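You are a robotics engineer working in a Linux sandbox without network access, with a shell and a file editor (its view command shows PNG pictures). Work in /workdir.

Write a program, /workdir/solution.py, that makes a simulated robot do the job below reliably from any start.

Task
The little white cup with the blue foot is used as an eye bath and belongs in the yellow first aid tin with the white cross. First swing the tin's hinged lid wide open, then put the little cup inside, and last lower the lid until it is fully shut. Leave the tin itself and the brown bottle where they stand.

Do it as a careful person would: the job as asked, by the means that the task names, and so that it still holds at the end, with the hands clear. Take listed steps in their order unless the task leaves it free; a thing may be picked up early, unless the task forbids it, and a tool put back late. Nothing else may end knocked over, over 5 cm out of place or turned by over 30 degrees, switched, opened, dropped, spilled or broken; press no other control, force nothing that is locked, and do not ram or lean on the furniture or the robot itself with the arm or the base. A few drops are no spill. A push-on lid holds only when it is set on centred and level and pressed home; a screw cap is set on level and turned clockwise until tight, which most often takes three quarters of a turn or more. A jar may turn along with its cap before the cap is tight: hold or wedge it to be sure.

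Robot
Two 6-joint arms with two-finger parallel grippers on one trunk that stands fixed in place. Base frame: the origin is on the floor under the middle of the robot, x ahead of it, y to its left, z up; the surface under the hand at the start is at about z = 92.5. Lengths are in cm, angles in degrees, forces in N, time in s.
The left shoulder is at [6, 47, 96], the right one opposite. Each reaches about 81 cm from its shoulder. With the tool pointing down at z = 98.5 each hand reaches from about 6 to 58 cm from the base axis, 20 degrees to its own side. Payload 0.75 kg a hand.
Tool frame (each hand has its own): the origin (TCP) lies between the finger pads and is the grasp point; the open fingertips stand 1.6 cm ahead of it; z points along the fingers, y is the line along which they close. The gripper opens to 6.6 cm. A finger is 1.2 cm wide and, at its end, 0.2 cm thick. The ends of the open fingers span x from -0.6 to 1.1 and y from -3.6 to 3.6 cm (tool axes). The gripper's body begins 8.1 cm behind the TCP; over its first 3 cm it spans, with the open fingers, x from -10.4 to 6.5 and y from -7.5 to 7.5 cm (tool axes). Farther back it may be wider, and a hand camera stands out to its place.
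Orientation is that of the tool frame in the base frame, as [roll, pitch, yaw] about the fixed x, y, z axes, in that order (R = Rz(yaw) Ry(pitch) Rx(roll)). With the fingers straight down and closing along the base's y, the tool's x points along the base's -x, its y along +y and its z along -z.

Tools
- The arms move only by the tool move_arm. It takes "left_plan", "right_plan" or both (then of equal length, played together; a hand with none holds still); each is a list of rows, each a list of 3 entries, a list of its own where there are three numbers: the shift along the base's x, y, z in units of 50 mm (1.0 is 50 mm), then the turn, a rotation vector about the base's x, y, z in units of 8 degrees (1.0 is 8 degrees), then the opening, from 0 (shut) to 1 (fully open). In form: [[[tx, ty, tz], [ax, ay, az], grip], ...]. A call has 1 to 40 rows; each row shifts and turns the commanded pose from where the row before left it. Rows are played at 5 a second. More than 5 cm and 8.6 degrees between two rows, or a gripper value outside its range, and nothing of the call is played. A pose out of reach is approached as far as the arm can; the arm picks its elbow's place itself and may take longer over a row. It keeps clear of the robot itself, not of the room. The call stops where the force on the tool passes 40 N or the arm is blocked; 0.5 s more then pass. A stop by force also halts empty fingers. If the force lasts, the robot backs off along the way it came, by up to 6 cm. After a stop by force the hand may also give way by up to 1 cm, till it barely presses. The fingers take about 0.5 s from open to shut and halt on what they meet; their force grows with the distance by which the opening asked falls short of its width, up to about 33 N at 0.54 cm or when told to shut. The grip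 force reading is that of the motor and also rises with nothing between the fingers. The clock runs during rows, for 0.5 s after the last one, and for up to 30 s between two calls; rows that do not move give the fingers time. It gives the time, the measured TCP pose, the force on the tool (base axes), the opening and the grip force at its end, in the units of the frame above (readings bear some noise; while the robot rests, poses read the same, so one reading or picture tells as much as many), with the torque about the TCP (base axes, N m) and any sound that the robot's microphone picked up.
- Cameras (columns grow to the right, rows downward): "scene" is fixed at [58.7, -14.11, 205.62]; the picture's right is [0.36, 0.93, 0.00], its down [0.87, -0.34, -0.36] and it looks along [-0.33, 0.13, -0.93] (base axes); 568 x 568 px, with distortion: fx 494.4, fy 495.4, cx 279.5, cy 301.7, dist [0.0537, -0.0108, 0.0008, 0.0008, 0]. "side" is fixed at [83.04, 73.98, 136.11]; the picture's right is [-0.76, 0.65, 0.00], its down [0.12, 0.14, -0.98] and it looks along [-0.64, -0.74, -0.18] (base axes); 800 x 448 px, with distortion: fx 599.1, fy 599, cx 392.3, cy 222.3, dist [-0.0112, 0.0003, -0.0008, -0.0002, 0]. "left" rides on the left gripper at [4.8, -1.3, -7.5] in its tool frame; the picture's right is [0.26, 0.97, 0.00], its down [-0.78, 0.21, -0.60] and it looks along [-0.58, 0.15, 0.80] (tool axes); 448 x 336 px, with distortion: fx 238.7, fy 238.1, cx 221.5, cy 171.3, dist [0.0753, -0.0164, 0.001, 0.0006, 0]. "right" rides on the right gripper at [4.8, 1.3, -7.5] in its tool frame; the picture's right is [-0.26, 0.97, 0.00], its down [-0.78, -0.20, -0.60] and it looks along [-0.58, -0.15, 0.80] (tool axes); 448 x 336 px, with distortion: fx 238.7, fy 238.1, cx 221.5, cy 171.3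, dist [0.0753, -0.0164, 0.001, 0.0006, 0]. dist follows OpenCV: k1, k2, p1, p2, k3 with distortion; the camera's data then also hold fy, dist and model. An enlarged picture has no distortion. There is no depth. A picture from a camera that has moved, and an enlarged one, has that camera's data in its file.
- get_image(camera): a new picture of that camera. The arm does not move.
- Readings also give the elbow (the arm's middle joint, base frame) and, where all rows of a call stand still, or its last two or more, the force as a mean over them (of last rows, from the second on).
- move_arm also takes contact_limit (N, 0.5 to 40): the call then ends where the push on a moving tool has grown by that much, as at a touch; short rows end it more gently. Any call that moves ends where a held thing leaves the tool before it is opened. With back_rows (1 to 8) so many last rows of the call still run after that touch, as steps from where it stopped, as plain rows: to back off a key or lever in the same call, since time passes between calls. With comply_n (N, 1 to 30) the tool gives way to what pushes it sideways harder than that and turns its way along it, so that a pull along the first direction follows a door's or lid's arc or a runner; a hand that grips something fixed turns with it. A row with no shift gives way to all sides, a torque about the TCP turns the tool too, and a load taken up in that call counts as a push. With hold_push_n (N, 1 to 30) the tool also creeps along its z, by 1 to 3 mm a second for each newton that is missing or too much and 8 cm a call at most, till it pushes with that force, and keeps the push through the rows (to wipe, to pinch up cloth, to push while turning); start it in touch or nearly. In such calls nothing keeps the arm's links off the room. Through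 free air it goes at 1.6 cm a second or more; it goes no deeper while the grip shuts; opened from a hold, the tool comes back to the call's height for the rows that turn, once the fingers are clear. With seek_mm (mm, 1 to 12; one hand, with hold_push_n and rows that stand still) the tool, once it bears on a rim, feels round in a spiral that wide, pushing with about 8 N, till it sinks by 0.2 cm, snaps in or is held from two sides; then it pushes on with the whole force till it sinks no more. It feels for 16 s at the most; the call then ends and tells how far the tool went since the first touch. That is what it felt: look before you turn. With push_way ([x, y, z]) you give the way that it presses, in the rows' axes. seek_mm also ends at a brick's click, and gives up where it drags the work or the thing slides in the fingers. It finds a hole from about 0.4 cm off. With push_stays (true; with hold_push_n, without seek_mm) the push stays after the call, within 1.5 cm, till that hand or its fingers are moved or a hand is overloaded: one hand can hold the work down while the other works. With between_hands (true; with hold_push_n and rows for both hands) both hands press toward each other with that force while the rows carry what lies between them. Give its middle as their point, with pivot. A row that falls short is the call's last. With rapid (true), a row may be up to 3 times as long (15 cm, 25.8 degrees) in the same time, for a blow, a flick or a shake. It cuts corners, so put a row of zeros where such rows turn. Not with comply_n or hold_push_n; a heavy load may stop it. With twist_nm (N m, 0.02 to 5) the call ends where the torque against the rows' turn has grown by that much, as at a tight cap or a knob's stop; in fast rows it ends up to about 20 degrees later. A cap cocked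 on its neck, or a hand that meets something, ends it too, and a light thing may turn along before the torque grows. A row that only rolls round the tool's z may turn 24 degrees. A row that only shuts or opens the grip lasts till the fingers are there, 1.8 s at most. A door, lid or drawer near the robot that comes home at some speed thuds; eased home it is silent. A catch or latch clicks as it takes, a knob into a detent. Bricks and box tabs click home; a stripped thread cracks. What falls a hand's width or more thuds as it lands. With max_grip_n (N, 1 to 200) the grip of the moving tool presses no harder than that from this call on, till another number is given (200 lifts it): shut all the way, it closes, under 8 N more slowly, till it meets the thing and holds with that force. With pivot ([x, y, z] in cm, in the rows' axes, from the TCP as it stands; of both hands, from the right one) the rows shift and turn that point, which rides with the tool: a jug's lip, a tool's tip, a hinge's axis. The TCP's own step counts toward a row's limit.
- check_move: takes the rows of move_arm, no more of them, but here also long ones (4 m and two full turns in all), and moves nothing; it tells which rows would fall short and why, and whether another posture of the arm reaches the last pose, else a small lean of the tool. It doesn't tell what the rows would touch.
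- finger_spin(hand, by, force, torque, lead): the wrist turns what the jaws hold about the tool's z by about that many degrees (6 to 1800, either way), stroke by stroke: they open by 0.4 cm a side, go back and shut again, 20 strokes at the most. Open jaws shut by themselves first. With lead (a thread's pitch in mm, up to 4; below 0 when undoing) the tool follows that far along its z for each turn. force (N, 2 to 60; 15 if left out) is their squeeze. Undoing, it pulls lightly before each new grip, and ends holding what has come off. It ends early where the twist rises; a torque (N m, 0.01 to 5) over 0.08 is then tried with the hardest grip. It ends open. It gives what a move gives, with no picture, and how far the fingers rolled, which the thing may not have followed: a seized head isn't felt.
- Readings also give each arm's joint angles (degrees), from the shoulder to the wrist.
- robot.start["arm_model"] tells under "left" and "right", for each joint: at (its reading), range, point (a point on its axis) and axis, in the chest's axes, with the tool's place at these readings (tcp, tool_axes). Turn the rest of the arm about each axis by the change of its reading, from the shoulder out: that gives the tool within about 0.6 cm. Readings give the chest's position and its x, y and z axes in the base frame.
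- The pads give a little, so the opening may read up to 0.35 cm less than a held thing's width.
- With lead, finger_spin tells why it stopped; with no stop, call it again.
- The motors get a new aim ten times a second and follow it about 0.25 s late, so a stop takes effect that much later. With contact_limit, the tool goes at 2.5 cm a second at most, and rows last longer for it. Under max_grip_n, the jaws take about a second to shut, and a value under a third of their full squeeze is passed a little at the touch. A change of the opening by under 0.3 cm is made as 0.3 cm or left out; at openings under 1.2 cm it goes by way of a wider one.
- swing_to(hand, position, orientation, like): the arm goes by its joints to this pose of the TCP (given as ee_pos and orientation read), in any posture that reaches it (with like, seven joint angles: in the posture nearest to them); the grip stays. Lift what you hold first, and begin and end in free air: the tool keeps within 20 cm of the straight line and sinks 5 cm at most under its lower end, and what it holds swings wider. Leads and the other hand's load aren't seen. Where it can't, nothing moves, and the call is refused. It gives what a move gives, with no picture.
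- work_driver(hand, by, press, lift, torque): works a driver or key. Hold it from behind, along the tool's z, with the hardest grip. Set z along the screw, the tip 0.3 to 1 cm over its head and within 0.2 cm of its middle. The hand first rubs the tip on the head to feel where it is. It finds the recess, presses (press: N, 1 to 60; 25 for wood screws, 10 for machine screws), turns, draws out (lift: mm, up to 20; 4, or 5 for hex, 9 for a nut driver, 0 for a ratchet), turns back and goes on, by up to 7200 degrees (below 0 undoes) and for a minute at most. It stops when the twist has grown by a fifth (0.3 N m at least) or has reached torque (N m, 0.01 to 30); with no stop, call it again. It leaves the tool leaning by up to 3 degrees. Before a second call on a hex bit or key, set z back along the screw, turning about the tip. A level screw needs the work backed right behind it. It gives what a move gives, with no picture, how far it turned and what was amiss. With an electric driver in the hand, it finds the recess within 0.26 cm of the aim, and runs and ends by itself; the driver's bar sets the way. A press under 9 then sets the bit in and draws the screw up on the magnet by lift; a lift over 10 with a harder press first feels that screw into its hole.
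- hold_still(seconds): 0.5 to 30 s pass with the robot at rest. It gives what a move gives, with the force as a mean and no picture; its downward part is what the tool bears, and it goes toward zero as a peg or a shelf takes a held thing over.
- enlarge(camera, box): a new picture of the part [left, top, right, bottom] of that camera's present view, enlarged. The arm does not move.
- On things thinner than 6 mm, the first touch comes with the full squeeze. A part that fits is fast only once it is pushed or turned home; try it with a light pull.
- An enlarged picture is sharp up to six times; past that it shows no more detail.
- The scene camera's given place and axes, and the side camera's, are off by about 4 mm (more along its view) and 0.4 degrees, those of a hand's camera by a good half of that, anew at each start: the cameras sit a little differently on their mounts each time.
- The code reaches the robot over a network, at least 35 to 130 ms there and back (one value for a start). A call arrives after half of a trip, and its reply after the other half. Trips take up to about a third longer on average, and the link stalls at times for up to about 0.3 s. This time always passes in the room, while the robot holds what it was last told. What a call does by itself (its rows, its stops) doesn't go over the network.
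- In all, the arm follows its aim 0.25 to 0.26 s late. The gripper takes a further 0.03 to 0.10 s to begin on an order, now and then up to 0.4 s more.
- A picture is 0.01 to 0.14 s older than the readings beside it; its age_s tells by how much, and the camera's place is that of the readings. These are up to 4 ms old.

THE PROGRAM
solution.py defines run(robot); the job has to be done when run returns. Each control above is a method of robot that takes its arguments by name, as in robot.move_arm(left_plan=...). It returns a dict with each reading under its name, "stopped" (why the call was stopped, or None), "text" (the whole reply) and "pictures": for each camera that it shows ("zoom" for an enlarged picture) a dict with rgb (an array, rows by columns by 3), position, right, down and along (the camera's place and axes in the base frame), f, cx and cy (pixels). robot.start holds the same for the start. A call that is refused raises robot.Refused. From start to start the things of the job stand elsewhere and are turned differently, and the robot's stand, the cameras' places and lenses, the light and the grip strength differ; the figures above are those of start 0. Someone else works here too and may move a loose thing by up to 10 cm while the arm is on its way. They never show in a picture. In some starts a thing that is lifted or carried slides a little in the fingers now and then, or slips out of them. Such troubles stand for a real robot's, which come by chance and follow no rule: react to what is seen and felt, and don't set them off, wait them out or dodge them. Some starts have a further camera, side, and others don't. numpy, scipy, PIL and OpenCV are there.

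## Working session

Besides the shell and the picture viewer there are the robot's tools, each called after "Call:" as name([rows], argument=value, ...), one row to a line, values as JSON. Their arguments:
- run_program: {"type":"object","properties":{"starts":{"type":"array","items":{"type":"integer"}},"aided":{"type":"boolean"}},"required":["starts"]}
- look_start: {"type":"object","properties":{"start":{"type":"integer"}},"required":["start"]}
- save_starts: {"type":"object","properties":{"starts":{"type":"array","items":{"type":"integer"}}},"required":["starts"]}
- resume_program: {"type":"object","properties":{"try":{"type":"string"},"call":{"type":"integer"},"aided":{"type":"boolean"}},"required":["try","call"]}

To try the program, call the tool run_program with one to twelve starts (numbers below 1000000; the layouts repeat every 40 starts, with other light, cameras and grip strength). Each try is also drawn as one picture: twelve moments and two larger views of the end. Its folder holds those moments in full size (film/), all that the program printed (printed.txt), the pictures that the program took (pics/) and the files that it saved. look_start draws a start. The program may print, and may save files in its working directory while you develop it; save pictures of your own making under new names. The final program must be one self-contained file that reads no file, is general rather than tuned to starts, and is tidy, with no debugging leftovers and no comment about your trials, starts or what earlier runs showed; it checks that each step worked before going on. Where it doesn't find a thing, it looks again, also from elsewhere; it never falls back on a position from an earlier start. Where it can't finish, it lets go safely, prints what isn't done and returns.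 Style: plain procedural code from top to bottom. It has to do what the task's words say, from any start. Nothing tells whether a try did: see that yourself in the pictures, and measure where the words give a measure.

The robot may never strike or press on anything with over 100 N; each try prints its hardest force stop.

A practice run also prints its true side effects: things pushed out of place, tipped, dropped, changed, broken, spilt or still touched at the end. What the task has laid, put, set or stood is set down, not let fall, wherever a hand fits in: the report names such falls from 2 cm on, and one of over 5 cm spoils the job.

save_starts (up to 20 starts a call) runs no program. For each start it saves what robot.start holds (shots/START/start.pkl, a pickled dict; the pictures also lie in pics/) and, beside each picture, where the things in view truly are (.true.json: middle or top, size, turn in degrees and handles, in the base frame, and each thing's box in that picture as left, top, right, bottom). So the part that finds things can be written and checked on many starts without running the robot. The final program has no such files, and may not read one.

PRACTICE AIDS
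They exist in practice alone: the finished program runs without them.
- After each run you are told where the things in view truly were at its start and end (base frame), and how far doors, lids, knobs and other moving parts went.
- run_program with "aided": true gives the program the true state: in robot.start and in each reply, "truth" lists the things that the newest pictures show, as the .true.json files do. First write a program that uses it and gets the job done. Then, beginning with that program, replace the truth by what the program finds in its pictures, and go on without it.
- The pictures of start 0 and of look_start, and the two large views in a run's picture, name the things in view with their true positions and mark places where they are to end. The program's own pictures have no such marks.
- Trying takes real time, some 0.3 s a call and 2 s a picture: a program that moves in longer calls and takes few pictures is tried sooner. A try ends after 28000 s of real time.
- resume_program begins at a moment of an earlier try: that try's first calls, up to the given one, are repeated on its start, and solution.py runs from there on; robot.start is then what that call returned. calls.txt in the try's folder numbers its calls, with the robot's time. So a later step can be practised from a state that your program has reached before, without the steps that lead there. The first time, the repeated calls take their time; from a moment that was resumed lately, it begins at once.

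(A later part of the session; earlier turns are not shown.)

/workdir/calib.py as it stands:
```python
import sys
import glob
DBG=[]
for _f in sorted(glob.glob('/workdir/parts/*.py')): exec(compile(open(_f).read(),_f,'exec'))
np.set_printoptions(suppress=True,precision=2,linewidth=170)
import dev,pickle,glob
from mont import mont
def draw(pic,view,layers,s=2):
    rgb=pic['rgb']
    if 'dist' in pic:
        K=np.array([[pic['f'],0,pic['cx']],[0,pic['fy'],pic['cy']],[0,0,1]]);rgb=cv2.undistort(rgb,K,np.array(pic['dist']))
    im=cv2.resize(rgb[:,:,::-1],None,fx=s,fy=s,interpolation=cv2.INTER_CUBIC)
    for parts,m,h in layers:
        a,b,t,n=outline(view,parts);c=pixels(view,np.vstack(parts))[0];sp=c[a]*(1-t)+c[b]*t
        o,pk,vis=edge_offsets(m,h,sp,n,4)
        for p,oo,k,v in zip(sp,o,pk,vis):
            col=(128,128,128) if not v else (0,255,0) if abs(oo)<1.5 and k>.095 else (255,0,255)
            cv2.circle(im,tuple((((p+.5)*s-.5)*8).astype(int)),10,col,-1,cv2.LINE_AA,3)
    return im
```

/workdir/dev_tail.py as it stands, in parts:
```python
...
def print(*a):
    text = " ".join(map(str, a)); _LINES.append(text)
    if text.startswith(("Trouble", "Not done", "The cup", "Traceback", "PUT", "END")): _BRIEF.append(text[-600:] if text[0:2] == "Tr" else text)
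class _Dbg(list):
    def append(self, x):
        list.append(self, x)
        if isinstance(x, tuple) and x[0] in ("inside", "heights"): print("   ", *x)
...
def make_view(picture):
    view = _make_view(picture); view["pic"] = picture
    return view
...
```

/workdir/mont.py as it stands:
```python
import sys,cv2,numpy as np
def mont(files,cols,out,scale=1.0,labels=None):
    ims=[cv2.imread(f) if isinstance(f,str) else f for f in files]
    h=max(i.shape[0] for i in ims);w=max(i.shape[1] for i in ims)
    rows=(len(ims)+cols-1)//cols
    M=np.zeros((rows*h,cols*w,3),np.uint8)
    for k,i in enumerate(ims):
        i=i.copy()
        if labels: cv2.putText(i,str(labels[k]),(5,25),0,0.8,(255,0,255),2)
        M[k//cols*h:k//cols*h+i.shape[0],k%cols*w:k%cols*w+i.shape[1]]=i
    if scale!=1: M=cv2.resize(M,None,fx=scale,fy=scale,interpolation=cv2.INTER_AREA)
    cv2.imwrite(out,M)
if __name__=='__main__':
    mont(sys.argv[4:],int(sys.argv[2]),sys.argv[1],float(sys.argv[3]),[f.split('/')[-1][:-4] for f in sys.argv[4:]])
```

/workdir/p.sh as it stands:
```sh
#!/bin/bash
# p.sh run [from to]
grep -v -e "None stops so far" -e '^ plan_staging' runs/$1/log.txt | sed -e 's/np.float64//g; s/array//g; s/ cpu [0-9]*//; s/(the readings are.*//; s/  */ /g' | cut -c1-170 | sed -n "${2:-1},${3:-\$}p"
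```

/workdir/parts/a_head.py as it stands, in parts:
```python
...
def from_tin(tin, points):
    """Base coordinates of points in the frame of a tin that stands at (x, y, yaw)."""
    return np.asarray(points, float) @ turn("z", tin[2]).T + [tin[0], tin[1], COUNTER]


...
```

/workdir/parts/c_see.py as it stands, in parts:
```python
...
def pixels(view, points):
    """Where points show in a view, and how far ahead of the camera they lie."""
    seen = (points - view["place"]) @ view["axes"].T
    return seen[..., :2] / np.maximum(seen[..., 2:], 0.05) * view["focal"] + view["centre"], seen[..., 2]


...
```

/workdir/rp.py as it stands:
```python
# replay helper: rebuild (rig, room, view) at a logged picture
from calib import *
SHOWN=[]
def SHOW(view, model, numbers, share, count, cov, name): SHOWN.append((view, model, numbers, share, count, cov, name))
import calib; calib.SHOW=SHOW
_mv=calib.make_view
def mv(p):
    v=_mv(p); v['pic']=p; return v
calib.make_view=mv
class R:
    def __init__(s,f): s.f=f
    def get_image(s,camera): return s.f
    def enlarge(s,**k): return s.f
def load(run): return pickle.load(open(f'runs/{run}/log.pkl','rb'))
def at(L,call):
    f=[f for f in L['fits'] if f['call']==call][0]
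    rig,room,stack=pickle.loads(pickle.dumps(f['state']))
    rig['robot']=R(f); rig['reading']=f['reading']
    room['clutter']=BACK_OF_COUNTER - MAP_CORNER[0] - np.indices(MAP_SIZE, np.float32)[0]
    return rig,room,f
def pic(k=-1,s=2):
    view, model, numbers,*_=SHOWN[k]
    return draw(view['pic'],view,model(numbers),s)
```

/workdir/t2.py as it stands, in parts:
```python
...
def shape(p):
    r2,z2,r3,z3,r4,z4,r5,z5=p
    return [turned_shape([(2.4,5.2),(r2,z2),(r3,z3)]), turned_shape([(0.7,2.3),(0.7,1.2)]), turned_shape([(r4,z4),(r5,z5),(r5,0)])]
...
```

Call:
run_program(starts=[40,41,42,46,51,54,63,65,69,70,75,77], aided=true)

```text
start 40: the program ran to its end; ended at 382 s after 264 calls; force stops 0; side effects: none; picture: runs/019_start40/film.png
truly, at the start (base frame, cm): first aid tin lid middle [34.3, 10.1, 107.8], turned to -0.0 degrees (shut 0.0, open 100.0); egg cup middle [51.6, -8.5, 95.1], turned 112.0 degrees; first aid tin middle [34.2, 10.1, 99.5], turned 107.0 degrees; toaster lever middle [71.0, -38.9, 104.7], slid to -0.0 (shut 0.0, open 7.2); medicine bottle middle [59.8, -20.0, 101.0], turned -90.0 degrees; glass carafe middle [70.0, -60.0, 106.0], turned -90.0 degrees
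truly, at the end (base frame, cm): first aid tin lid middle [34.3, 10.1, 107.8], turned to -0.0 degrees (shut 0.0, open 100.0); egg cup middle [36.1, 3.8, 102.5], turned -156.0 degrees; first aid tin middle [34.1, 10.1, 99.5], turned 107.0 degrees; bandage roll middle [32.1, 16.8, 96.4]; bandage roll middle [34.1, 10.1, 96.4]; toaster lever middle [71.0, -38.9, 104.7], slid to -0.0 (shut 0.0, open 7.2); medicine bottle middle [59.8, -20.0, 101.0], turned -90.0 degrees; glass carafe middle [70.0, -60.0, 106.0], turned -90.0 degrees
truly, parts that move: first aid tin lid turns from 0 (shut) to 100 (open) degrees: -0 at the start, -0 to 97.9 on the way, -0 at the end; toaster lever slides from 0 (shut) to 72 (open) mm: -0 at the start, -0 to -0 on the way, -0 at the end; dishwasher program dial turns from 0 (shut) to 240 (open) degrees: 0 at the start, 0 to 0 on the way, 0 at the end
Trouble: the hand camera doesn't show the tin where it was seen
PUT right w0.6 p45 s3 c5.2 cup z 103.0 tilt 4 off [0.2 0.2] roll tilts [None, None, None] -> cup z 102.5 tilt 1 off [0.  0.4] roll tilts [None, None, None]
The cup is in the tin and the lid is shut.
END t=382.1 calls 264 cpu 89

start 41: the program ran to its end; ended at 395 s after 250 calls; force stops 0; side effects: none; picture: runs/019_start41/film.png
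truly, at the start (base frame, cm): first aid tin lid middle [55.6, 12.9, 107.8], turned to -0.0 degrees (shut 0.0, open 100.0); egg cup middle [48.7, -6.2, 95.1], turned 19.0 degrees; first aid tin middle [55.7, 13.0, 99.5], turned -34.0 degrees
truly, at the end (base frame, cm): first aid tin lid middle [55.6, 13.0, 107.8], turned to -0.0 degrees (shut 0.0, open 100.0); egg cup middle [56.0, 13.4, 102.5], turned 70.0 degrees; first aid tin middle [55.7, 13.1, 99.5], turned -34.0 degrees; bandage roll middle [49.9, 17.0, 96.4]
truly, parts that move: first aid tin lid turns from 0 (shut) to 100 (open) degrees: -0 at the start, -0 to 98.8 on the way, -0 at the end; toaster lever slides from 0 (shut) to 72 (open) mm: -0 at the start, -0 to -0 on the way, -0 at the end; toaster cancel button slides from 0 (shut) to 2 (open) mm: -0 at the start, -0 to -0 on the way, -0 at the end; kitchen light switch turns from 0 (shut) to 90 (open) degrees: 0 at the start, 0 to 0 on the way, 0 at the end
PUT left w0.6 p130 s-8 c0.0 cup z 102.6 tilt 3 off [0.1 0.1] roll tilts [None, None, None] -> cup z 102.5 tilt 1 off [0.3 0.3] roll tilts [None, None, None]
The cup is in the tin and the lid is shut.
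END t=395.3 calls 250 cpu 78

start 42: the program ran to its end; ended at 401 s after 297 calls; force stops 1, the hardest at 40 N; side effects: none; picture: runs/019_start42/film.png
truly, at the start (base frame, cm): first aid tin lid middle [39.7, 14.4, 107.8], turned to -0.0 degrees (shut 0.0, open 100.0); egg cup middle [34.3, -14.9, 95.1], turned 154.0 degrees; first aid tin middle [39.6, 14.5, 99.5], turned 48.0 degrees; medicine bottle middle [54.0, -15.0, 101.0], turned -90.0 degrees
truly, at the end (base frame, cm): first aid tin lid middle [39.3, 14.7, 107.8], turned to -0.0 degrees (shut 0.0, open 100.0); egg cup middle [39.3, 14.5, 102.5], turned -86.0 degrees; first aid tin middle [39.2, 14.8, 99.5], turned 46.0 degrees; bandage roll middle [44.0, 19.8, 96.4]; bandage roll middle [39.2, 14.8, 96.4]; bandage roll middle [34.3, 9.7, 96.4]; medicine bottle middle [54.0, -15.0, 101.0], turned -90.0 degrees
truly, parts that move: first aid tin lid turns from 0 (shut) to 100 (open) degrees: -0 at the start, -0 to 98.4 on the way, -0 at the end; toaster lever slides from 0 (shut) to 72 (open) mm: -0 at the start, -0 to -0 on the way, -0 at the end
Trouble: the right arm was stopped (stopped in row 1 (right hand): the force on the tool passed its limit at 40 N (the readings are from after the stop); the commanded pose is now the measured one)
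PUT right w0.6 p131 s-13 c2.4 cup z 102.3 tilt 7 off [ 0.  -0.3] roll tilts [None, None, None] -> cup z 102.3 tilt 5 off [ 0.2 -0.4] roll tilts [None, None, None]
The cup is in the tin and the lid is shut.
END t=401.0 calls 297 cpu 114

start 46: the program ran to its end; ended at 580 s after 330 calls; force stops 0; side effects: none; picture: runs/019_start46/film.png
truly, at the start (base frame, cm): first aid tin lid middle [56.5, 22.0, 107.8], turned to -0.0 degrees (shut 0.0, open 100.0); egg cup middle [39.9, -10.6, 95.1], turned -14.0 degrees; first aid tin middle [56.4, 21.9, 99.5], turned 123.0 degrees
truly, at the end (base frame, cm): first aid tin lid middle [56.0, 21.9, 107.8], turned to -0.0 degrees (shut 0.0, open 100.0); egg cup middle [56.0, 21.3, 102.5], turned -38.0 degrees; first aid tin middle [55.9, 21.8, 99.5], turned 126.0 degrees; bandage roll middle [51.8, 27.5, 96.4]; bandage roll middle [55.9, 21.7, 96.4]
truly, parts that move: first aid tin lid turns from 0 (shut) to 100 (open) degrees: -0 at the start, -0 to 98.3 on the way, -0 at the end; kitchen light switch turns from 0 (shut) to 90 (open) degrees: 0 at the start, 0 to 0 on the way, 0 at the end; toaster lever slides from 0 (shut) to 72 (open) mm: -0 at the start, -0 to -0 on the way, -0 at the end; toaster browning dial turns from 0 (shut) to 250 (open) degrees: 100 at the start, 100 to 100 on the way, 100 at the end; toaster cancel button slides from 0 (shut) to 2 (open) mm: -0 at the start, -0 to -0 on the way, -0 at the end
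Trouble: the hand camera doesn't show the tin where it was seen
PUT left w0.6 p50 s-3 c0.6 cup z 102.4 tilt 2 off [ 0.1 -0.3] roll tilts [None, None, None] -> cup z 102.5 tilt 1 off [ 0.1 -0.4] roll tilts [None, None, None]
Trouble: the cup isn't where it was seen
Trouble: the cup isn't where it was seen
Trouble: the cup isn't where it was seen
The cup is in the tin and the lid is shut.
END t=580.2 calls 330 cpu 174

start 51: the program ran to its end; ended at 1071 s after 621 calls; force stops 0; side effects: none; picture: runs/019_start51/film.png
truly, at the start (base frame, cm): first aid tin lid middle [42.6, 12.7, 107.8], turned to -0.0 degrees (shut 0.0, open 100.0); egg cup middle [45.7, -13.6, 95.1], turned -177.0 degrees; first aid tin middle [42.7, 12.6, 99.5], turned -158.0 degrees
truly, at the end (base frame, cm): first aid tin lid middle [45.6, 5.5, 112.0], turned to 98.8 degrees (shut 0.0, open 100.0); egg cup middle [39.2, 27.5, 95.1], turned -140.0 degrees; first aid tin middle [42.7, 12.5, 99.5], turned -158.0 degrees; bandage roll middle [42.7, 12.5, 96.4]; bandage roll middle [49.2, 15.1, 96.4]; bandage roll middle [36.3, 9.9, 96.4]
truly, parts that move: first aid tin lid turns from 0 (shut) to 100 (open) degrees: -0 at the start, -0 to 98.8 on the way, 98.8 at the end; dishwasher power button slides from 0 (shut) to 2 (open) mm: -0 at the start, -0 to -0 on the way, -0 at the end; dishwasher program dial turns from 0 (shut) to 240 (open) degrees: 0 at the start, 0 to 0 on the way, 0 at the end; toaster lever slides from 0 (shut) to 72 (open) mm: -0 at the start, -0 to -0 on the way, -0 at the end
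Trouble: the cup slipped out of the fingers
Trouble: the cup slipped out of the fingers
Trouble: the right arm was stopped (stopped in row 1 (right hand): the held thing left the tool; the commanded pose is now the measured one)
Trouble: the cup isn't as it was seen
Trouble: the hand camera doesn't show the tin where it was seen
PUT right w0.6 p40 s-3 c-6.0 cup z 95.3 tilt 5 off [  3.1 -29.5] roll tilts [None, None, None] -> cup z 95.1 tilt 0 off [  2.4 -30. ] roll tilts [None, None, None]
Trouble: the hand camera doesn't show the tin where it was seen
PUT right w0.6 p40 s-3 c6.0 cup z 95.3 tilt 6 off [  3.1 -17.4] roll tilts [None, None, None] -> cup z 95.1 tilt 0 off [  2.4 -17.7] roll tilts [None, None, None]
Trouble: the cup isn't where it was seen
PUT left w4.7 p145 s-0 c0.2 cup z 95.1 tilt 0 off [-3.5 15. ] roll tilts [None, None, None] -> cup z 95.1 tilt 0 off [-3.5 15. ] roll tilts [None, None, None]
Not done: putting the cup into the tin, shutting the lid
END t=1071.1 calls 621 cpu 399

start 54: the program ran to its end; ended at 663 s after 431 calls; force stops 0; side effects: none; picture: runs/019_start54/film.png
truly, at the start (base frame, cm): first aid tin lid middle [58.9, 13.0, 107.8], turned to -0.0 degrees (shut 0.0, open 100.0); egg cup middle [62.9, -10.8, 95.1], turned -89.0 degrees; first aid tin middle [58.8, 12.9, 99.5], turned 117.0 degrees; dishwasher start button middle [30.0, -27.7, 78.6], slid to -0.0 (shut 0.0, open 0.2); glass carafe middle [70.0, -55.0, 106.0], turned -90.0 degrees; toaster cancel button middle [68.0, -42.5, 96.1], slid to -0.0 (shut 0.0, open 0.2); toaster lever middle [71.0, -33.9, 104.7], slid to -0.0 (shut 0.0, open 7.2)
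truly, at the end (base frame, cm): first aid tin lid middle [58.3, 12.8, 107.8], turned to -0.0 degrees (shut 0.0, open 100.0); egg cup middle [54.6, 18.4, 102.5], turned -172.0 degrees; first aid tin middle [58.2, 12.7, 99.5], turned 120.0 degrees; dishwasher start button middle [30.0, -27.7, 78.6], slid to -0.0 (shut 0.0, open 0.2); bandage roll middle [54.7, 18.7, 96.4]; glass carafe middle [70.0, -55.0, 106.0], turned -90.0 degrees; toaster cancel button middle [68.0, -42.5, 96.1], slid to -0.0 (shut 0.0, open 0.2); toaster lever middle [71.0, -33.9, 104.7], slid to -0.0 (shut 0.0, open 7.2)
truly, parts that move: first aid tin lid turns from 0 (shut) to 100 (open) degrees: -0 at the start, -0 to 98.9 on the way, -0 at the end; dishwasher start button slides from 0 (shut) to 2 (open) mm: -0 at the start, -0 to -0 on the way, -0 at the end; toaster cancel button slides from 0 (shut) to 2 (open) mm: -0 at the start, -0 to -0 on the way, -0 at the end; toaster lever slides from 0 (shut) to 72 (open) mm: -0 at the start, -0 to -0 on the way, -0 at the end; dishwasher program dial turns from 0 (shut) to 240 (open) degrees: 0 at the start, 0 to 0 on the way, 0 at the end; toaster browning dial turns from 0 (shut) to 250 (open) degrees: 100 at the start, 100 to 100 on the way, 100 at the end; kitchen light switch turns from 0 (shut) to 90 (open) degrees: 0 at the start, 0 to 0 on the way, 0 at the end
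Trouble: the hand camera doesn't show the tin where it was seen
Trouble: the cup isn't where it was seen
PUT right w0.6 p44 s13 c0.9 cup z 95.2 tilt 1 off [-15.3 -11.6] roll tilts [None, None, None] -> cup z 95.1 tilt 0 off [-15.3 -11.6] roll tilts [None, None, None]
PUT left w0.6 p50 s-3 c4.0 cup z 103.0 tilt 5 off [ 0.2 -0.5] roll tilts [None, None, None] -> cup z 102.5 tilt 1 off [-0.1 -0.3] roll tilts [None, None, None]
Trouble: the cup isn't where it was seen
The cup is in the tin and the lid is shut.
END t=662.7 calls 431 cpu 159

start 63: the program ran to its end; ended at 600 s after 365 calls; force stops 0; side effects: none; picture: runs/019_start63/film.png
truly, at the start (base frame, cm): first aid tin lid middle [59.8, 22.3, 107.8], turned to -0.0 degrees (shut 0.0, open 100.0); egg cup middle [46.3, -10.4, 95.1], turned 79.0 degrees; first aid tin middle [59.7, 22.3, 99.5], turned 103.0 degrees
truly, at the end (base frame, cm): first aid tin lid middle [59.0, 22.3, 107.8], turned to -0.0 degrees (shut 0.0, open 100.0); egg cup middle [56.8, 29.0, 102.5], turned -6.0 degrees; first aid tin middle [58.9, 22.2, 99.5], turned 107.0 degrees; bandage roll middle [56.8, 28.9, 96.4]; bandage roll middle [58.9, 22.2, 96.4]
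truly, parts that move: first aid tin lid turns from 0 (shut) to 100 (open) degrees: -0 at the start, -0 to 100 on the way, -0 at the end; toaster lever slides from 0 (shut) to 72 (open) mm: -0 at the start, -0 to -0 on the way, -0 at the end
Trouble: the cup isn't where it was seen
Trouble: the cup isn't where it was seen
Trouble: the cup isn't where it was seen
Trouble: the hand camera doesn't show the tin where it was seen
PUT left w0.6 p40 s-3 c-6.0 cup z 95.1 tilt 0 off [-19.   -7.3] roll tilts [None, None, None] -> cup z 95.1 tilt 0 off [-19.   -7.3] roll tilts [None, None, None]
PUT left w0.6 p45 s-3 c4.0 cup z 102.8 tilt 5 off [ 0.  -0.1] roll tilts [None, None, None] -> cup z 102.5 tilt 0 off [-0.1  0.1] roll tilts [None, None, None]
The cup is in the tin and the lid is shut.
END t=599.7 calls 365 cpu 186

start 65: the program ran to its end; ended at 590 s after 354 calls; force stops 0; side effects: none; picture: runs/019_start65/film.png
truly, at the start (base frame, cm): first aid tin lid middle [40.4, 1.9, 107.8], turned to -0.0 degrees (shut 0.0, open 100.0); egg cup middle [35.8, -17.7, 95.1], turned -179.0 degrees; first aid tin middle [40.3, 1.8, 99.5], turned 154.0 degrees; medicine bottle middle [48.7, -15.0, 101.0], turned -90.0 degrees; dishwasher start button middle [35.0, -27.7, 78.6], slid to -0.0 (shut 0.0, open 0.2)
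truly, at the end (base frame, cm): first aid tin lid middle [40.3, 1.9, 107.8], turned to -0.0 degrees (shut 0.0, open 100.0); egg cup middle [40.9, 1.2, 102.4], turned 174.0 degrees; first aid tin middle [40.2, 1.8, 99.5], turned 155.0 degrees; medicine bottle middle [48.7, -15.0, 101.0], turned -90.0 degrees; dishwasher start button middle [35.0, -27.7, 78.6], slid to -0.0 (shut 0.0, open 0.2)
truly, parts that move: first aid tin lid turns from 0 (shut) to 100 (open) degrees: -0 at the start, -0 to 97.5 on the way, -0 at the end; dishwasher start button slides from 0 (shut) to 2 (open) mm: -0 at the start, -0 to -0 on the way, -0 at the end; dishwasher program dial turns from 0 (shut) to 240 (open) degrees: 0 at the start, 0 to 0 on the way, 0 at the end; toaster browning dial turns from 0 (shut) to 250 (open) degrees: 100 at the start, 100 to 100 on the way, 100 at the end; toaster lever slides from 0 (shut) to 72 (open) mm: -0 at the start, -0 to -0 on the way, -0 at the end; toaster cancel button slides from 0 (shut) to 2 (open) mm: -0 at the start, -0 to -0 on the way, -0 at the end
Trouble: the cup isn't where it was seen
Trouble: no arm can safely reach the cup and the tin
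Trouble: the left arm doesn't get where it should
PUT left w4.7 p145 s-0 c0.9 cup z 95.2 tilt 2 off [ 9.1 14.4] roll tilts [None, None, None] -> cup z 95.1 tilt 0 off [ 9.  14.4] roll tilts [None, None, None]
PUT left w0.6 p115 s8 c0.0 cup z 102.6 tilt 6 off [ 0.3 -0.1] roll tilts [None, None, None] -> cup z 102.5 tilt 1 off [ 0.4 -0.3] roll tilts [None, None, None]
Trouble: the cup isn't where it was seen
The cup is in the tin and the lid is shut.
END t=589.9 calls 354 cpu 209

start 69: the program ran to its end; ended at 532 s after 359 calls; force stops 0; side effects: none; picture: runs/019_start69/film.png
truly, at the start (base frame, cm): first aid tin lid middle [59.9, 8.6, 107.8], turned to -0.0 degrees (shut 0.0, open 100.0); egg cup middle [46.4, -14.3, 95.1], turned 51.0 degrees; first aid tin middle [60.0, 8.5, 99.5], turned -135.0 degrees; dishwasher start button middle [40.0, -37.7, 78.6], slid to -0.0 (shut 0.0, open 0.2)
truly, at the end (base frame, cm): first aid tin lid middle [60.1, 8.3, 107.8], turned to -0.0 degrees (shut 0.0, open 100.0); egg cup middle [55.6, 3.7, 102.5], turned 38.0 degrees; first aid tin middle [60.2, 8.2, 99.5], turned -133.0 degrees; dishwasher start button middle [40.0, -37.7, 78.6], slid to -0.0 (shut 0.0, open 0.2)
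truly, parts that move: first aid tin lid turns from 0 (shut) to 100 (open) degrees: -0 at the start, -0 to 100 on the way, -0 at the end; dishwasher start button slides from 0 (shut) to 2 (open) mm: -0 at the start, -0 to -0 on the way, -0 at the end; dishwasher program dial turns from 0 (shut) to 240 (open) degrees: 0 at the start, 0 to 0 on the way, 0 at the end; kitchen light switch turns from 0 (shut) to 90 (open) degrees: 0 at the start, 0 to 0 on the way, 0 at the end
Trouble: the hand camera has lost the tin
Trouble: the cup isn't as it was seen
PUT right w4.7 p110 s-0 c1.1 cup z 95.1 tilt 0 off [-13.2 -11.2] roll tilts [None, None, None] -> cup z 95.1 tilt 0 off [-13.2 -11.2] roll tilts [None, None, None]
PUT left w0.6 p45 s3 c1.3 cup z 103.9 tilt 2 off [0.1 0.4] roll tilts [None, None, None] -> cup z 102.5 tilt 2 off [0.3 0.5] roll tilts [None, None, None]
The cup is in the tin and the lid is shut.
END t=532.0 calls 359 cpu 153

start 70: the program ran to its end; ended at 682 s after 402 calls; force stops 0; side effects: none; picture: runs/019_start70/film.png
truly, at the start (base frame, cm): first aid tin lid middle [47.8, -0.2, 107.8], turned to -0.0 degrees (shut 0.0, open 100.0); egg cup middle [39.9, -29.6, 95.1], turned -116.0 degrees; first aid tin middle [47.7, -0.3, 99.5], turned 148.0 degrees; medicine bottle middle [52.0, -25.3, 101.0], turned -90.0 degrees
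truly, at the end (base frame, cm): first aid tin lid middle [47.5, -0.4, 107.8], turned to -0.0 degrees (shut 0.0, open 100.0); egg cup middle [47.7, -0.9, 102.5], turned -46.0 degrees; first aid tin middle [47.5, -0.5, 99.5], turned 149.0 degrees; medicine bottle middle [52.0, -25.3, 101.0], turned -90.0 degrees
truly, parts that move: first aid tin lid turns from 0 (shut) to 100 (open) degrees: -0 at the start, -0 to 99.7 on the way, -0 at the end; kitchen light switch turns from 0 (shut) to 90 (open) degrees: 0 at the start, 0 to 0 on the way, 0 at the end
Trouble: the hand camera doesn't show the tin where it was seen
PUT right w4.7 p130 s-0 c1.0 cup z 95.2 tilt 1 off [-8.5  4.7] roll tilts [None, None, None] -> cup z 95.1 tilt 0 off [-8.5  4.7] roll tilts [None, None, None]
Trouble: the cup isn't where it was seen
PUT left w0.6 p130 s3 c0.7 cup z 102.4 tilt 5 off [ 0.3 -0.1] roll tilts [None, None, None] -> cup z 102.4 tilt 5 off [0.5 0. ] roll tilts [None, None, None]
The cup is in the tin and the lid is shut.
END t=681.9 calls 402 cpu 167

start 75: the program ran to its end; ended at 596 s after 282 calls; force stops 0; side effects: none; picture: runs/019_start75/film.png
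truly, at the start (base frame, cm): first aid tin lid middle [50.2, 3.8, 107.8], turned to -0.0 degrees (shut 0.0, open 100.0); egg cup middle [31.9, -23.5, 95.1], turned 8.0 degrees; first aid tin middle [50.1, 3.7, 99.5], turned 111.0 degrees; toaster lever middle [71.0, -43.9, 104.7], slid to -0.0 (shut 0.0, open 7.2); medicine bottle middle [52.0, -13.8, 101.0], turned -90.0 degrees; toaster middle [71.0, -40.8, 101.5], turned 0.0 degrees
truly, at the end (base frame, cm): first aid tin lid middle [42.7, 0.5, 112.1], turned to 96.0 degrees (shut 0.0, open 100.0); egg cup middle [48.9, 3.1, 102.5], turned 148.0 degrees; first aid tin middle [49.3, 3.5, 99.5], turned 114.0 degrees; toaster lever middle [71.0, -43.9, 104.7], slid to -0.0 (shut 0.0, open 7.2); medicine bottle middle [52.0, -13.8, 101.0], turned -90.0 degrees; toaster middle [71.0, -40.8, 101.5], turned 0.0 degrees
truly, parts that move: first aid tin lid turns from 0 (shut) to 100 (open) degrees: -0 at the start, -0 to 96 on the way, 96 at the end; toaster lever slides from 0 (shut) to 72 (open) mm: -0 at the start, -0 to -0 on the way, -0 at the end; kitchen light switch turns from 0 (shut) to 90 (open) degrees: 0 at the start, 0 to 0 on the way, 0 at the end
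Trouble: no arm can safely reach the cup and the tin
Trouble: no arm can safely reach the cup and the tin
Trouble: no arm can safely reach the cup and the tin
Trouble: no arm can safely reach the cup and the tin
Trouble: no arm can safely reach the cup and the tin
Trouble: no arm can safely reach the cup and the tin
Trouble: no arm can safely reach the cup and the tin
Trouble: no arm can safely reach the cup and the tin
Trouble: no arm can safely reach the cup and the tin
Trouble: no arm can safely reach the cup and the tin
Not done: putting the cup into the tin, shutting the lid
END t=402.0 calls 282 cpu 366

start 77: the program ran to its end; ended at 380 s after 223 calls; force stops 0; side effects: none; picture: runs/019_start77/film.png
truly, at the start (base frame, cm): first aid tin lid middle [51.7, 10.2, 107.8], turned to -0.0 degrees (shut 0.0, open 100.0); egg cup middle [39.0, -11.9, 95.1], turned 44.0 degrees; first aid tin middle [51.7, 10.1, 99.5], turned 179.0 degrees; dishwasher start button middle [30.0, -27.7, 78.6], slid to -0.0 (shut 0.0, open 0.2); glass carafe middle [70.0, -55.0, 106.0], turned -90.0 degrees; toaster cancel button middle [68.0, -42.5, 96.1], slid to -0.0 (shut 0.0, open 0.2); toaster lever middle [71.0, -33.9, 104.7], slid to -0.0 (shut 0.0, open 7.2)
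truly, at the end (base frame, cm): first aid tin lid middle [51.6, 9.9, 107.8], turned to -0.0 degrees (shut 0.0, open 100.0); egg cup middle [51.8, 9.3, 102.5], turned 31.0 degrees; first aid tin middle [51.6, 9.7, 99.5], turned 180.0 degrees; dishwasher start button middle [30.0, -27.7, 78.6], slid to -0.0 (shut 0.0, open 0.2); glass carafe middle [70.0, -55.0, 106.0], turned -90.0 degrees; toaster cancel button middle [68.0, -42.5, 96.1], slid to -0.0 (shut 0.0, open 0.2); toaster lever middle [71.0, -33.9, 104.7], slid to -0.0 (shut 0.0, open 7.2); bandage roll middle [44.6, 9.8, 96.4]
truly, parts that move: first aid tin lid turns from 0 (shut) to 100 (open) degrees: -0 at the start, -0 to 98.5 on the way, -0 at the end; dishwasher start button slides from 0 (shut) to 2 (open) mm: -0 at the start, -0 to -0 on the way, -0 at the end; toaster cancel button slides from 0 (shut) to 2 (open) mm: -0 at the start, -0 to -0 on the way, -0 at the end; toaster lever slides from 0 (shut) to 72 (open) mm: -0 at the start, -0 to -0 on the way, -0 at the end; kitchen light switch turns from 0 (shut) to 90 (open) degrees: 0 at the start, 0 to 0 on the way, 0 at the end
Trouble: the cup isn't as it was seen
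PUT left w0.6 p130 s3 c0.4 cup z 103.1 tilt 3 off [ 0.  -0.2] roll tilts [None, None, None] -> cup z 102.5 tilt 1 off [ 0.1 -0.4] roll tilts [None, None, None]
The cup is in the tin and the lid is shut.
END t=379.8 calls 223 cpu 112
```

```bash
cd /workdir; ./p.sh 019_start75 | sed -n '/plan_carrying/,$p' | grep -v -e "TRUE first aid tin lid" | head -75
```

```text
 plan_carrying t=80.7 #76 +0 cost 5.7 right w4.7 p90 s-0 spin 0 seats 1 [33. -8. 92.45]
 travel t=117.7 #78 +2 right off 0.17 at [ 31.96 -23.26 104.89] hpr(0,90,-0)
 FIT 8 cup [ 0.07 0.02 0.19 -0.34 -0.05 -0.16] share 0.90 55/62 0/0 sd [1.8 1.8 3. 0.9 0.9 0.1] #79
 creep t=125.0 #88 +9 off 0.13 at [ 31.96 -23.3 100.9 ] hpr(0,90,-0)
 FIT 9 cup [-1.11 -2.05 -0.05 0.65 -0.66 -0.11] share 0.84 61/75 15/15 sd [1.1 0.7 2.9 0.3 0.4 0.1] #89
 creep t=129.1 #94 +5 off 0.09 at [ 31.96 -23.3 97.4 ] hpr(0,90,-0)
 FIT 10 cup [-1.78 -2.37 -0.03 0.82 -0.93 -0.07] share 0.83 72/90 22/22 sd [0.5 0.4 2.7 0.2 0.2 0. ] #95
 creep t=130.0 #96 +1 off 0.15 at [ 31.96 -23.3 97.4 ] hpr(0,90,-0)
 TRUE egg cup (31.9, -23.6, 95.1, 0) #97
 set_gap t=131.6 #97 +1 4.3
 TRUE egg cup (32.1, -23.6, 97.9, 1) #99
 creep t=134.0 #100 +3 off 0.13 at [ 31.96 -23.3 102.4 ] hpr(0,90,-0)
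 TRUE egg cup (32.0, -23.4, 100.3, 1) #101
 FIT 11 grip [ 0.13 0.02 0.01 -0.01 -0.24] share 0.87 50/61 22/22 sd [0.5 0.7 0. 0. 0. ] #101
 creep t=136.7 #102 +1 off 0.07 at [ 32.01 -23.15 103.21] hpr(-49,90,-49)
pick_cup t=136.7 #102 +22 
 plan_lowering t=136.7 #102 +0 cost 0.9 [ 0.07 191.12 0.02 0. 0.1 -0.03 -0. -0.01] foot [33. -8. 92.55]
 TRUE egg cup (32.4, -10.8, 105.2, 3) #103
 TRUE egg cup (32.8, -8.2, 104.4, 4) #104
 TRUE egg cup (33.1, -7.6, 102.1, 3) #105
 TRUE egg cup (32.9, -8.0, 103.7, 3) #106
 travel t=156.9 #106 +4 right off 0.18 at [ 32.42 -8.3 105.66] hpr(1,90,170)
 TRUE egg cup (33.2, -7.7, 100.4, 3) #111
 FIT 12 grip [ 0.97 -0.3 0.13 0. 0.01] share 0.73 40/63 21/21 sd [0.8 0.9 0. 0. 0. ] #118
 TRUE egg cup (33.1, -7.7, 96.5, 3) #120
 creep t=167.6 #120 +2 off 0.15 at [32.55 -8.08 98.66] hpr(25,89,-166)
 FIT 13 grip [-0.18 -0.03 0.01 -0. 0.01] share 0.76 43/63 21/21 sd [0.4 0.4 0. 0. 0. ] #121
 TRUE egg cup (33.1, -7.7, 96.2, 4) #122
 TRUE egg cup (33.0, -7.7, 96.0, 4) #123
 TRUE egg cup (33.0, -7.7, 95.9, 4) #124
 TRUE egg cup (33.0, -7.7, 95.7, 4) #125
 TRUE egg cup (33.0, -7.8, 95.5, 4) #126
 TRUE egg cup (33.0, -7.7, 95.3, 4) #127
 TRUE egg cup (33.0, -7.7, 95.2, 4) #128
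 TRUE egg cup (33.0, -7.7, 95.2, 3) #131
 heights [98.28 98.02 97.89 97.7 97.49 97.36 97.27 97.27 97.26 97.23]
 TRUE egg cup (32.8, -8.0, 95.2, 3) #132
 TRUE egg cup (32.9, -8.0, 95.1, 0) #133
PUT right w4.7 p90 s-0 c0.9 cup z 95.2 tilt 3 off [-19.4 -5.2] roll tilts [None, None, None] -> cup z 95.1 tilt 0 off [-19.3 -5.2] roll tilts [None, None, None]
 set_gap t=184.1 #133 +1 6.4
 creep t=193.4 #145 +12 off 0.25 at [ 32.55 -8.09 103.27] hpr(30,89,-161)
 creep t=195.8 #146 +1 off 0.32 at [ 32.41 -8.04 104.44] hpr(42,89,-149)
set_cup_down t=195.8 #146 +42 
 travel t=207.9 #149 +3 right off 0.42 at [ 30.05 -46.95 115.83] hpr(166,90,166)
 set_gap t=209.3 #150 +1 6.4
 FIT 14 find [ 48.92 3.68 384.65 96.53 -0. -0. 0. ] share 0.83 114/142 sd [0.2 0.2 0.4 0.7 0.1 0.1 0.1] #151
survey t=209.3 #152 +4 tin [ 48.92 3.68 384.65] lid 96.5 cup [32.57 -7.88 -1.12 0. ] inside False bottle [ 51.63 -13.46] spots 70
 plan_carrying t=209.3 #152 +0 cost 2.5 left w0.6 p50 s-8 spin 280 seats 3 [51.84 -2.69 99.9 ]
 travel t=251.2 #154 +2 left off 0.05 at [ 28. -3.79 104.01] hpr(-72,49,12)
pick_cup RAISED the cup isn't where it was seen t=251.2 #155 
Trouble: the cup isn't where it was seen
 creep t=253.7 #156 +1 off 0.12 at [ 27.96 -3.77 104.07] hpr(-72,49,12)
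 travel t=263.4 #158 +2 left off 0.42 at [ 30.07 47. 115.81] hpr(-180,90,180)
 FIT 15 find [ 48.93 3.67 384.61 96.51 -0. -0. -0. ] share 0.82 115/142 sd [0.2 0.2 0.4 0.7 0.1 0.1 0.1] #159
survey t=263.4 #160 +2 tin [ 48.93 3.67 384.61] lid 96.5 cup [32.57 -7.88 0.12 0. ] inside False bottle [ 51.64 -13.46] spots 71
 plan_carrying t=263.4 #160 +0 cost 2.6 left w0.6 p55 s-8 spin 300 seats 3 [51.84 -2.69 99.9 ]
 travel t=304.6 #162 +2 left off 0.13 at [ 27.8 -5.58 104.27] hpr(-49,54,14)
 FIT 16 cup [ 0.22 -2.99 -0.65 1.13 -0.48 0.69] share 0.74 37/56 23/24 sd [1. 1.1 2.5 0.6 0.7 0.4] #163
 set_gap t=306.8 #164 +1 2.7
 creep t=310.1 #168 +4 off 0.12 at [ 29.32 -7.36 100.99] hpr(-49,54,14)
 FIT 17 cup [ 1.35 -2.45 -0.52 0.82 0.13 0.3 ] share 0.85 50/63 24/28 sd [0.6 0.7 2.3 0.4 0.5 0.2] #169
 creep t=319.8 #181 +12 off 0.23 at [30.68 -8.9 98.15] hpr(-49,54,14)
 FIT 18 cup [ 1.56 -2.58 -0.75 0.75 0.16 0.26] share 0.83 53/69 45/49 sd [0.4 0.4 2.3 0.3 0.4 0.1] #182
 creep t=320.7 #183 +1 off 0.09 at [30.68 -8.9 98.15] hpr(-49,54,14)
 TRUE egg cup (32.9, -8.1, 95.2, 1) #184
 set_gap t=322.3 #184 +1 0.42
 TRUE egg cup (33.1, -8.1, 100.2, 1) #186
 creep t=323.8 #186 +2 off 0.23 at [ 30.68 -8.9 103.15] hpr(-49,54,14)
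 FIT 19 grip [-0.36 -0.44 -0.11 0.04 0.02] share 0.86 44/52 41/48 sd [0.5 0.5 0.1 0. 0. ] #187
 creep t=325.7 #188 +1 off 0.45 at [ 30.89 -9.02 104.23] hpr(-48,54,14)
pick_cup t=325.7 #188 +24 
 plan_lowering t=325.7 #188 +0 cost 1.5 [ 1.3 -109.07 -4.05 0.21 0.16 -10.78 -0.82 0.39] foot [ 48.93 3.67 100.2 ]
 TRUE egg cup (41.9, 21.8, 126.3, 22) #189
 TRUE egg cup (47.9, 20.4, 114.9, 16) #190
 TRUE egg cup (48.3, 20.6, 112.9, 15) #191
```

```bash
cd /workdir && ./p.sh 019_start75 | sed -n '/PUT left/,$p' | grep -v -e "TRUE first aid tin lid" | head -24; for r in runs/019_*; do echo $r $(grep -h "^    inside" $r/log.txt | awk '{printf "%.2f ", $2}'); done; grep -h -B1 "isn't where it was seen t=" runs/019_*/log.txt | grep travel | cut -c1-120
```

```text
PUT left w0.6 p55 s-8 c1.4 cup z 102.8 tilt 5 off [-0.3 -0.1] roll tilts [None, None, None] -> cup z 102.5 tilt 2 off [-0.4 -0.4] roll tilts [None, None, None]
 set_gap t=379.5 #234 +1 1.5
 creep t=389.1 #246 +12 off 0.10 at [ 46.76 6.07 111.83] hpr(-102,44,8)
 creep t=392.7 #249 +3 off 0.20 at [ 45.63 12.15 112.68] hpr(-102,44,8)
set_cup_down t=392.7 #249 +57 
 travel t=400.4 #251 +2 left off 0.22 at [ 30.07 47. 115.81] hpr(-180,90,180)
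 set_gap t=402.0 #252 +1 6.6
 FIT 28 find [ 48.93 3.68 384.57 96.54 -0. -0. -0. ] share 0.85 119/142 sd [0.2 0.2 0.4 0.7 0.1 0.1 0.1] #253
 inside 0.0446163
survey t=402.0 #255 +3 tin [ 48.93 3.68 384.57] lid 96.5 cup [ 76.26 12.74 174.94 85.6 ] inside False bottle [ 51.64 -13.46] spots 80
plan_carrying RAISED no arm can safely reach the cup and the tin t=402.0 #255 [('left', (44.93830448512642), ([ 5.99, 12.36, 2.99, 62.01, 0.47, 5.12, 0.55, 14.16, -1.09, 
 [ 0.04, 1. , 0.03],
 [-0.76, 0.05, -0.64]]), 0.6)], (41.18827332182822), (44.93830448512642)), (44.93830448512642)]
pick_cup RAISED no arm can safely reach the cup and the tin t=402.0 #255 
Trouble: no arm can safely reach the cup and the tin
 FIT 29 find [ 48.94 3.67 384.61 96.6 -0. 0. -0. ] share 0.87 120/142 sd [0.2 0.2 0.4 0.7 0.1 0.1 0.1] #256
 inside 0.04138322
survey t=402.0 #258 +0 tin [ 48.94 3.67 384.61] lid 96.6 cup [ 76.27 12.73 174.92 85.6 ] inside False bottle [ 51.64 -13.46] spots 80
plan_carrying RAISED no arm can safely reach the cup and the tin t=402.0 #258 [('left', (44.552969235783486), ([ 5.99, 12.27, 2.99, 61.66, 1.17, 5.39, 0.51, 12.82, -0.68,
 [-0.08, 0.97, -0.21],
 [-0.33, -0.22, -0.92]]), 0.6)], (40.38203424205165), (44.552969235783486)), (44.552969235783486)]
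pick_cup RAISED no arm can safely reach the cup and the tin t=402.0 #258 
Trouble: no arm can safely reach the cup and the tin
 FIT 30 find [ 48.93 3.68 384.66 96.63 -0.01 0. 0. ] share 0.87 119/142 sd [0.2 0.2 0.4 0.8 0.1 0.1 0.1] #259
runs/019_start40 0.57 0.78
runs/019_start41 0.18 0.30
runs/019_start42 0.96
runs/019_start46 0.05 0.06 0.05 0.05 0.06
runs/019_start51 0.00 0.00 0.15 0.00 0.00 0.00
runs/019_start54 0.21 0.22 1.00
runs/019_start63 0.24 0.90
runs/019_start65 0.43 0.43 0.64
runs/019_start69 0.98
runs/019_start70 0.46 0.38
runs/019_start75 0.04 0.04 0.04 0.04 0.04 0.04 0.04 0.04 0.04 0.04
runs/019_start77 0.20 0.97
 travel t=331.4 #225 +2 cpu 1 right off 0.13 at [ 61.69 -43.76 102.71] hpr(1,55,0)
 travel t=371.6 #234 +2 cpu 1 right off 0.19 at [ 56.73 -45.13 105.21] hpr(-31,53,-158)
 travel t=409.9 #243 +2 cpu 0 right off 0.12 at [ 59.5  -42.91 105.65] hpr(19,58,155)
 travel t=183.0 #113 +2 cpu 1 right off 0.18 at [ 49.61 -25.76 105.44] hpr(51,40,-10)
 travel t=922.5 #534 +3 cpu 1 left off 0.40 at [ 31.4   -8.13 102.98] hpr(-11,39,17)
 travel t=294.8 #193 +2 cpu 1 right off 0.21 at [ 49.93 -16.01 107.08] hpr(36,48,160)
 travel t=555.9 #363 +2 cpu 0 right off 0.09 at [ 47.15 -42.11 106.67] hpr(-0,65,0)
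 travel t=143.9 #112 +2 cpu 1 left off 0.19 at [ 42.8   -4.08 103.73] hpr(-75,40,4)
 travel t=187.3 #120 +2 cpu 1 left off 0.22 at [ 40.23  -6.43 103.65] hpr(-48,40,4)
 travel t=240.9 #128 +2 cpu 1 left off 0.15 at [ 42.94  -3.87 103.65] hpr(-77,40,4)
 travel t=131.3 #87 +2 cpu 1 right off 0.30 at [ 62.71 -46.22 102.95] hpr(47,44,-18)
 travel t=482.9 #285 +2 cpu 0 right off 0.24 at [ 60.2  -42.73 102.7 ] hpr(48,44,-18)
 travel t=352.1 #230 +2 cpu 1 left off 0.14 at [ 29.79  12.7  103.98] hpr(-73,53,-158)
 travel t=251.2 #154 +2 cpu 1 left off 0.05 at [ 28.    -3.79 104.01] hpr(-72,49,12)
```

```bash
cd /workdir && cat > t5.py <<'EOF'
from rp import *
import re,sys,glob
ims=[];lab=[]
for run in sorted(glob.glob('runs/019_*'))+['runs/017_start8','runs/017_start19','runs/017_start33']:
    run=run[5:]; L=load(run)
    for f in L['fits']:
        if 'zoom' in f['pictures'] and f['state'][1]['cup carried'] and 'survey' in f['state'][2]:
            p=f['pictures']['zoom']; room=f['state'][1]; view=calib.make_view(p)
            c=pixels(view,from_tin(room['tin'],[[0,0,10]]))[0][0]
            if np.abs(c-np.array(p['rgb'].shape[1::-1])/2).max()<120:
                ims.append(cv2.resize(p['rgb'][:,:,::-1],(330,330))); lab.append(f"{run[9:]} {f['call']}"); 
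                break
mont(ims,5,'v/m.png',0.85,lab)
EOF
OMP_NUM_THREADS=1 python3 t5.py
```

```text
(no output)
```

View /workdir/v/m.png

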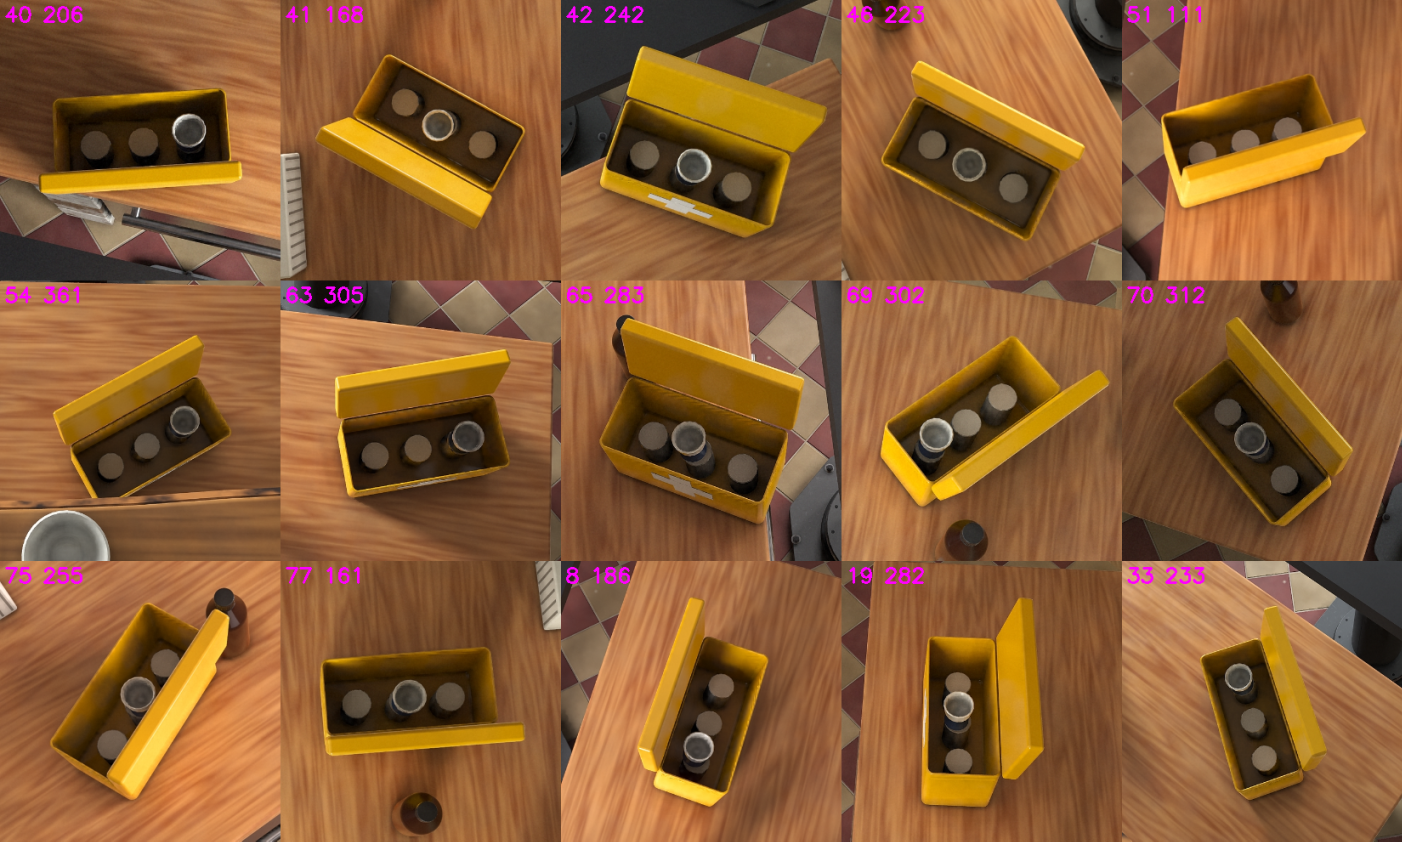

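```bash
cd /workdir && cat > t6.py <<'EOF'
import re,glob,sys,cv2
from mont import mont
ims=[];lab=[]
for run in sorted(glob.glob('runs/'+sys.argv[1]+'_*')):
    ls=open(run+'/log.txt').read().split('\n')
    for i,l in enumerate(ls):
        if 'RAISED' in l and ('hand camera' in l or "isn't as" in l):
            f=[x for x in ls[max(0,i-4):i] if 'FIT' in x][-1]; n=int(f.split()[1])
            print(run[5:],l[:14],f[:130]); ims.append(glob.glob(f'{run}/fit{n:02d}_*')[0]); lab.append(run[14:]+' '+str(n))
mont(ims,4,'v/m.png',0.78,lab)
EOF
python3 t6.py 019
```

```text
019_start40 open_lid RAISE   FIT 5 tin [-1.75 -3.23  0.35  0.84  0.83  0.41 12.39] share 0.38 21/94 26/27 sd [0.5 0.5 0.4 0.2 0.1 0.2 0.7] #41
019_start46 open_lid RAISE   FIT 6 tin [ 1.22 -0.55 -1.22  0.29 -0.55  0.09 11.75] share 0.42 33/78 0/0 sd [0.6 0.7 0.7 0.3 0.2 0.3 1.3] #61
019_start51 set_cup_down R   FIT 23 tin [ 1.7   0.83 -1.59 -0.32 -0.65  0.46 99.88] share 1.00 8/8 0/0 sd [1.1 2.1 1.7 0.7 1.  0.9 1. ] #164
019_start51 pick_cup RAISE   FIT 38 cup [ 1.62  0.78  1.27 -1.62 -1.18 -0.14] share 0.29 23/78 4/14 sd [1.4 0.8 2.6 0.7 0.5 0.4] #309
019_start51 set_cup_down R   FIT 47 tin [ 0.78  1.45  1.15  0.19  0.62  0.1  99.83] share 0.00 0/4 0/0 sd [1.5 1.4 1.6 0.9 0.9 0.7 1. ] #365
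019_start51 set_cup_down R   FIT 59 tin [  2.53   0.92  -0.79  -0.5    0.19   0.48 101.87] share 1.00 7/7 0/0 sd [1.2 1.8 1.8 0.8 1.1 1.  1. ] #464
019_start54 open_lid RAISE   FIT 11 tin [ 0.65 -0.52 -2.28 -0.65  0.59 -0.22 13.06] share 0.39 42/114 18/42 sd [0.4 0.5 0.4 0.2 0.1 0.2 0.5] #94
019_start63 set_cup_down R   FIT 19 tin [-1.12  0.48  1.85  0.49 -0.3  -0.1  98.62] share 0.41 32/75 8/16 sd [1.3 1.6 1.  0.6 0.8 0.8 1. ] #170
019_start69 open_lid RAISE   FIT 4 tin [-3.42  1.44  3.    0.45 -2.29 -0.04 -0.  ] share 0.29 11/81 35/75 sd [0.3 0.3 0.4 0.1 0.1 0.1 0. ] #20
019_start69 pick_cup RAISE   FIT 13 cup [ 0.09 -0.   -0.11  0.54 -0.28  0.11] share 0.00 0/82 0/0 sd [2.5 2.5 3.3 1.1 1.1 0.3] #129
019_start70 open_lid RAISE   FIT 6 tin [-0.53 -4.21 -3.07 -0.64 -0.06 -0.09 -0.09] share 0.04 4/86 0/3 sd [0.6 0.6 0.5 0.2 0.2 0.3 4.8] #51
019_start77 pick_cup RAISE   FIT 8 cup [-1.26 -1.07  0.1   1.46 -3.04  0.1 ] share 0.38 14/45 12/24 sd [1.3 1.4 2.3 0.9 0.9 0.7] #76
```

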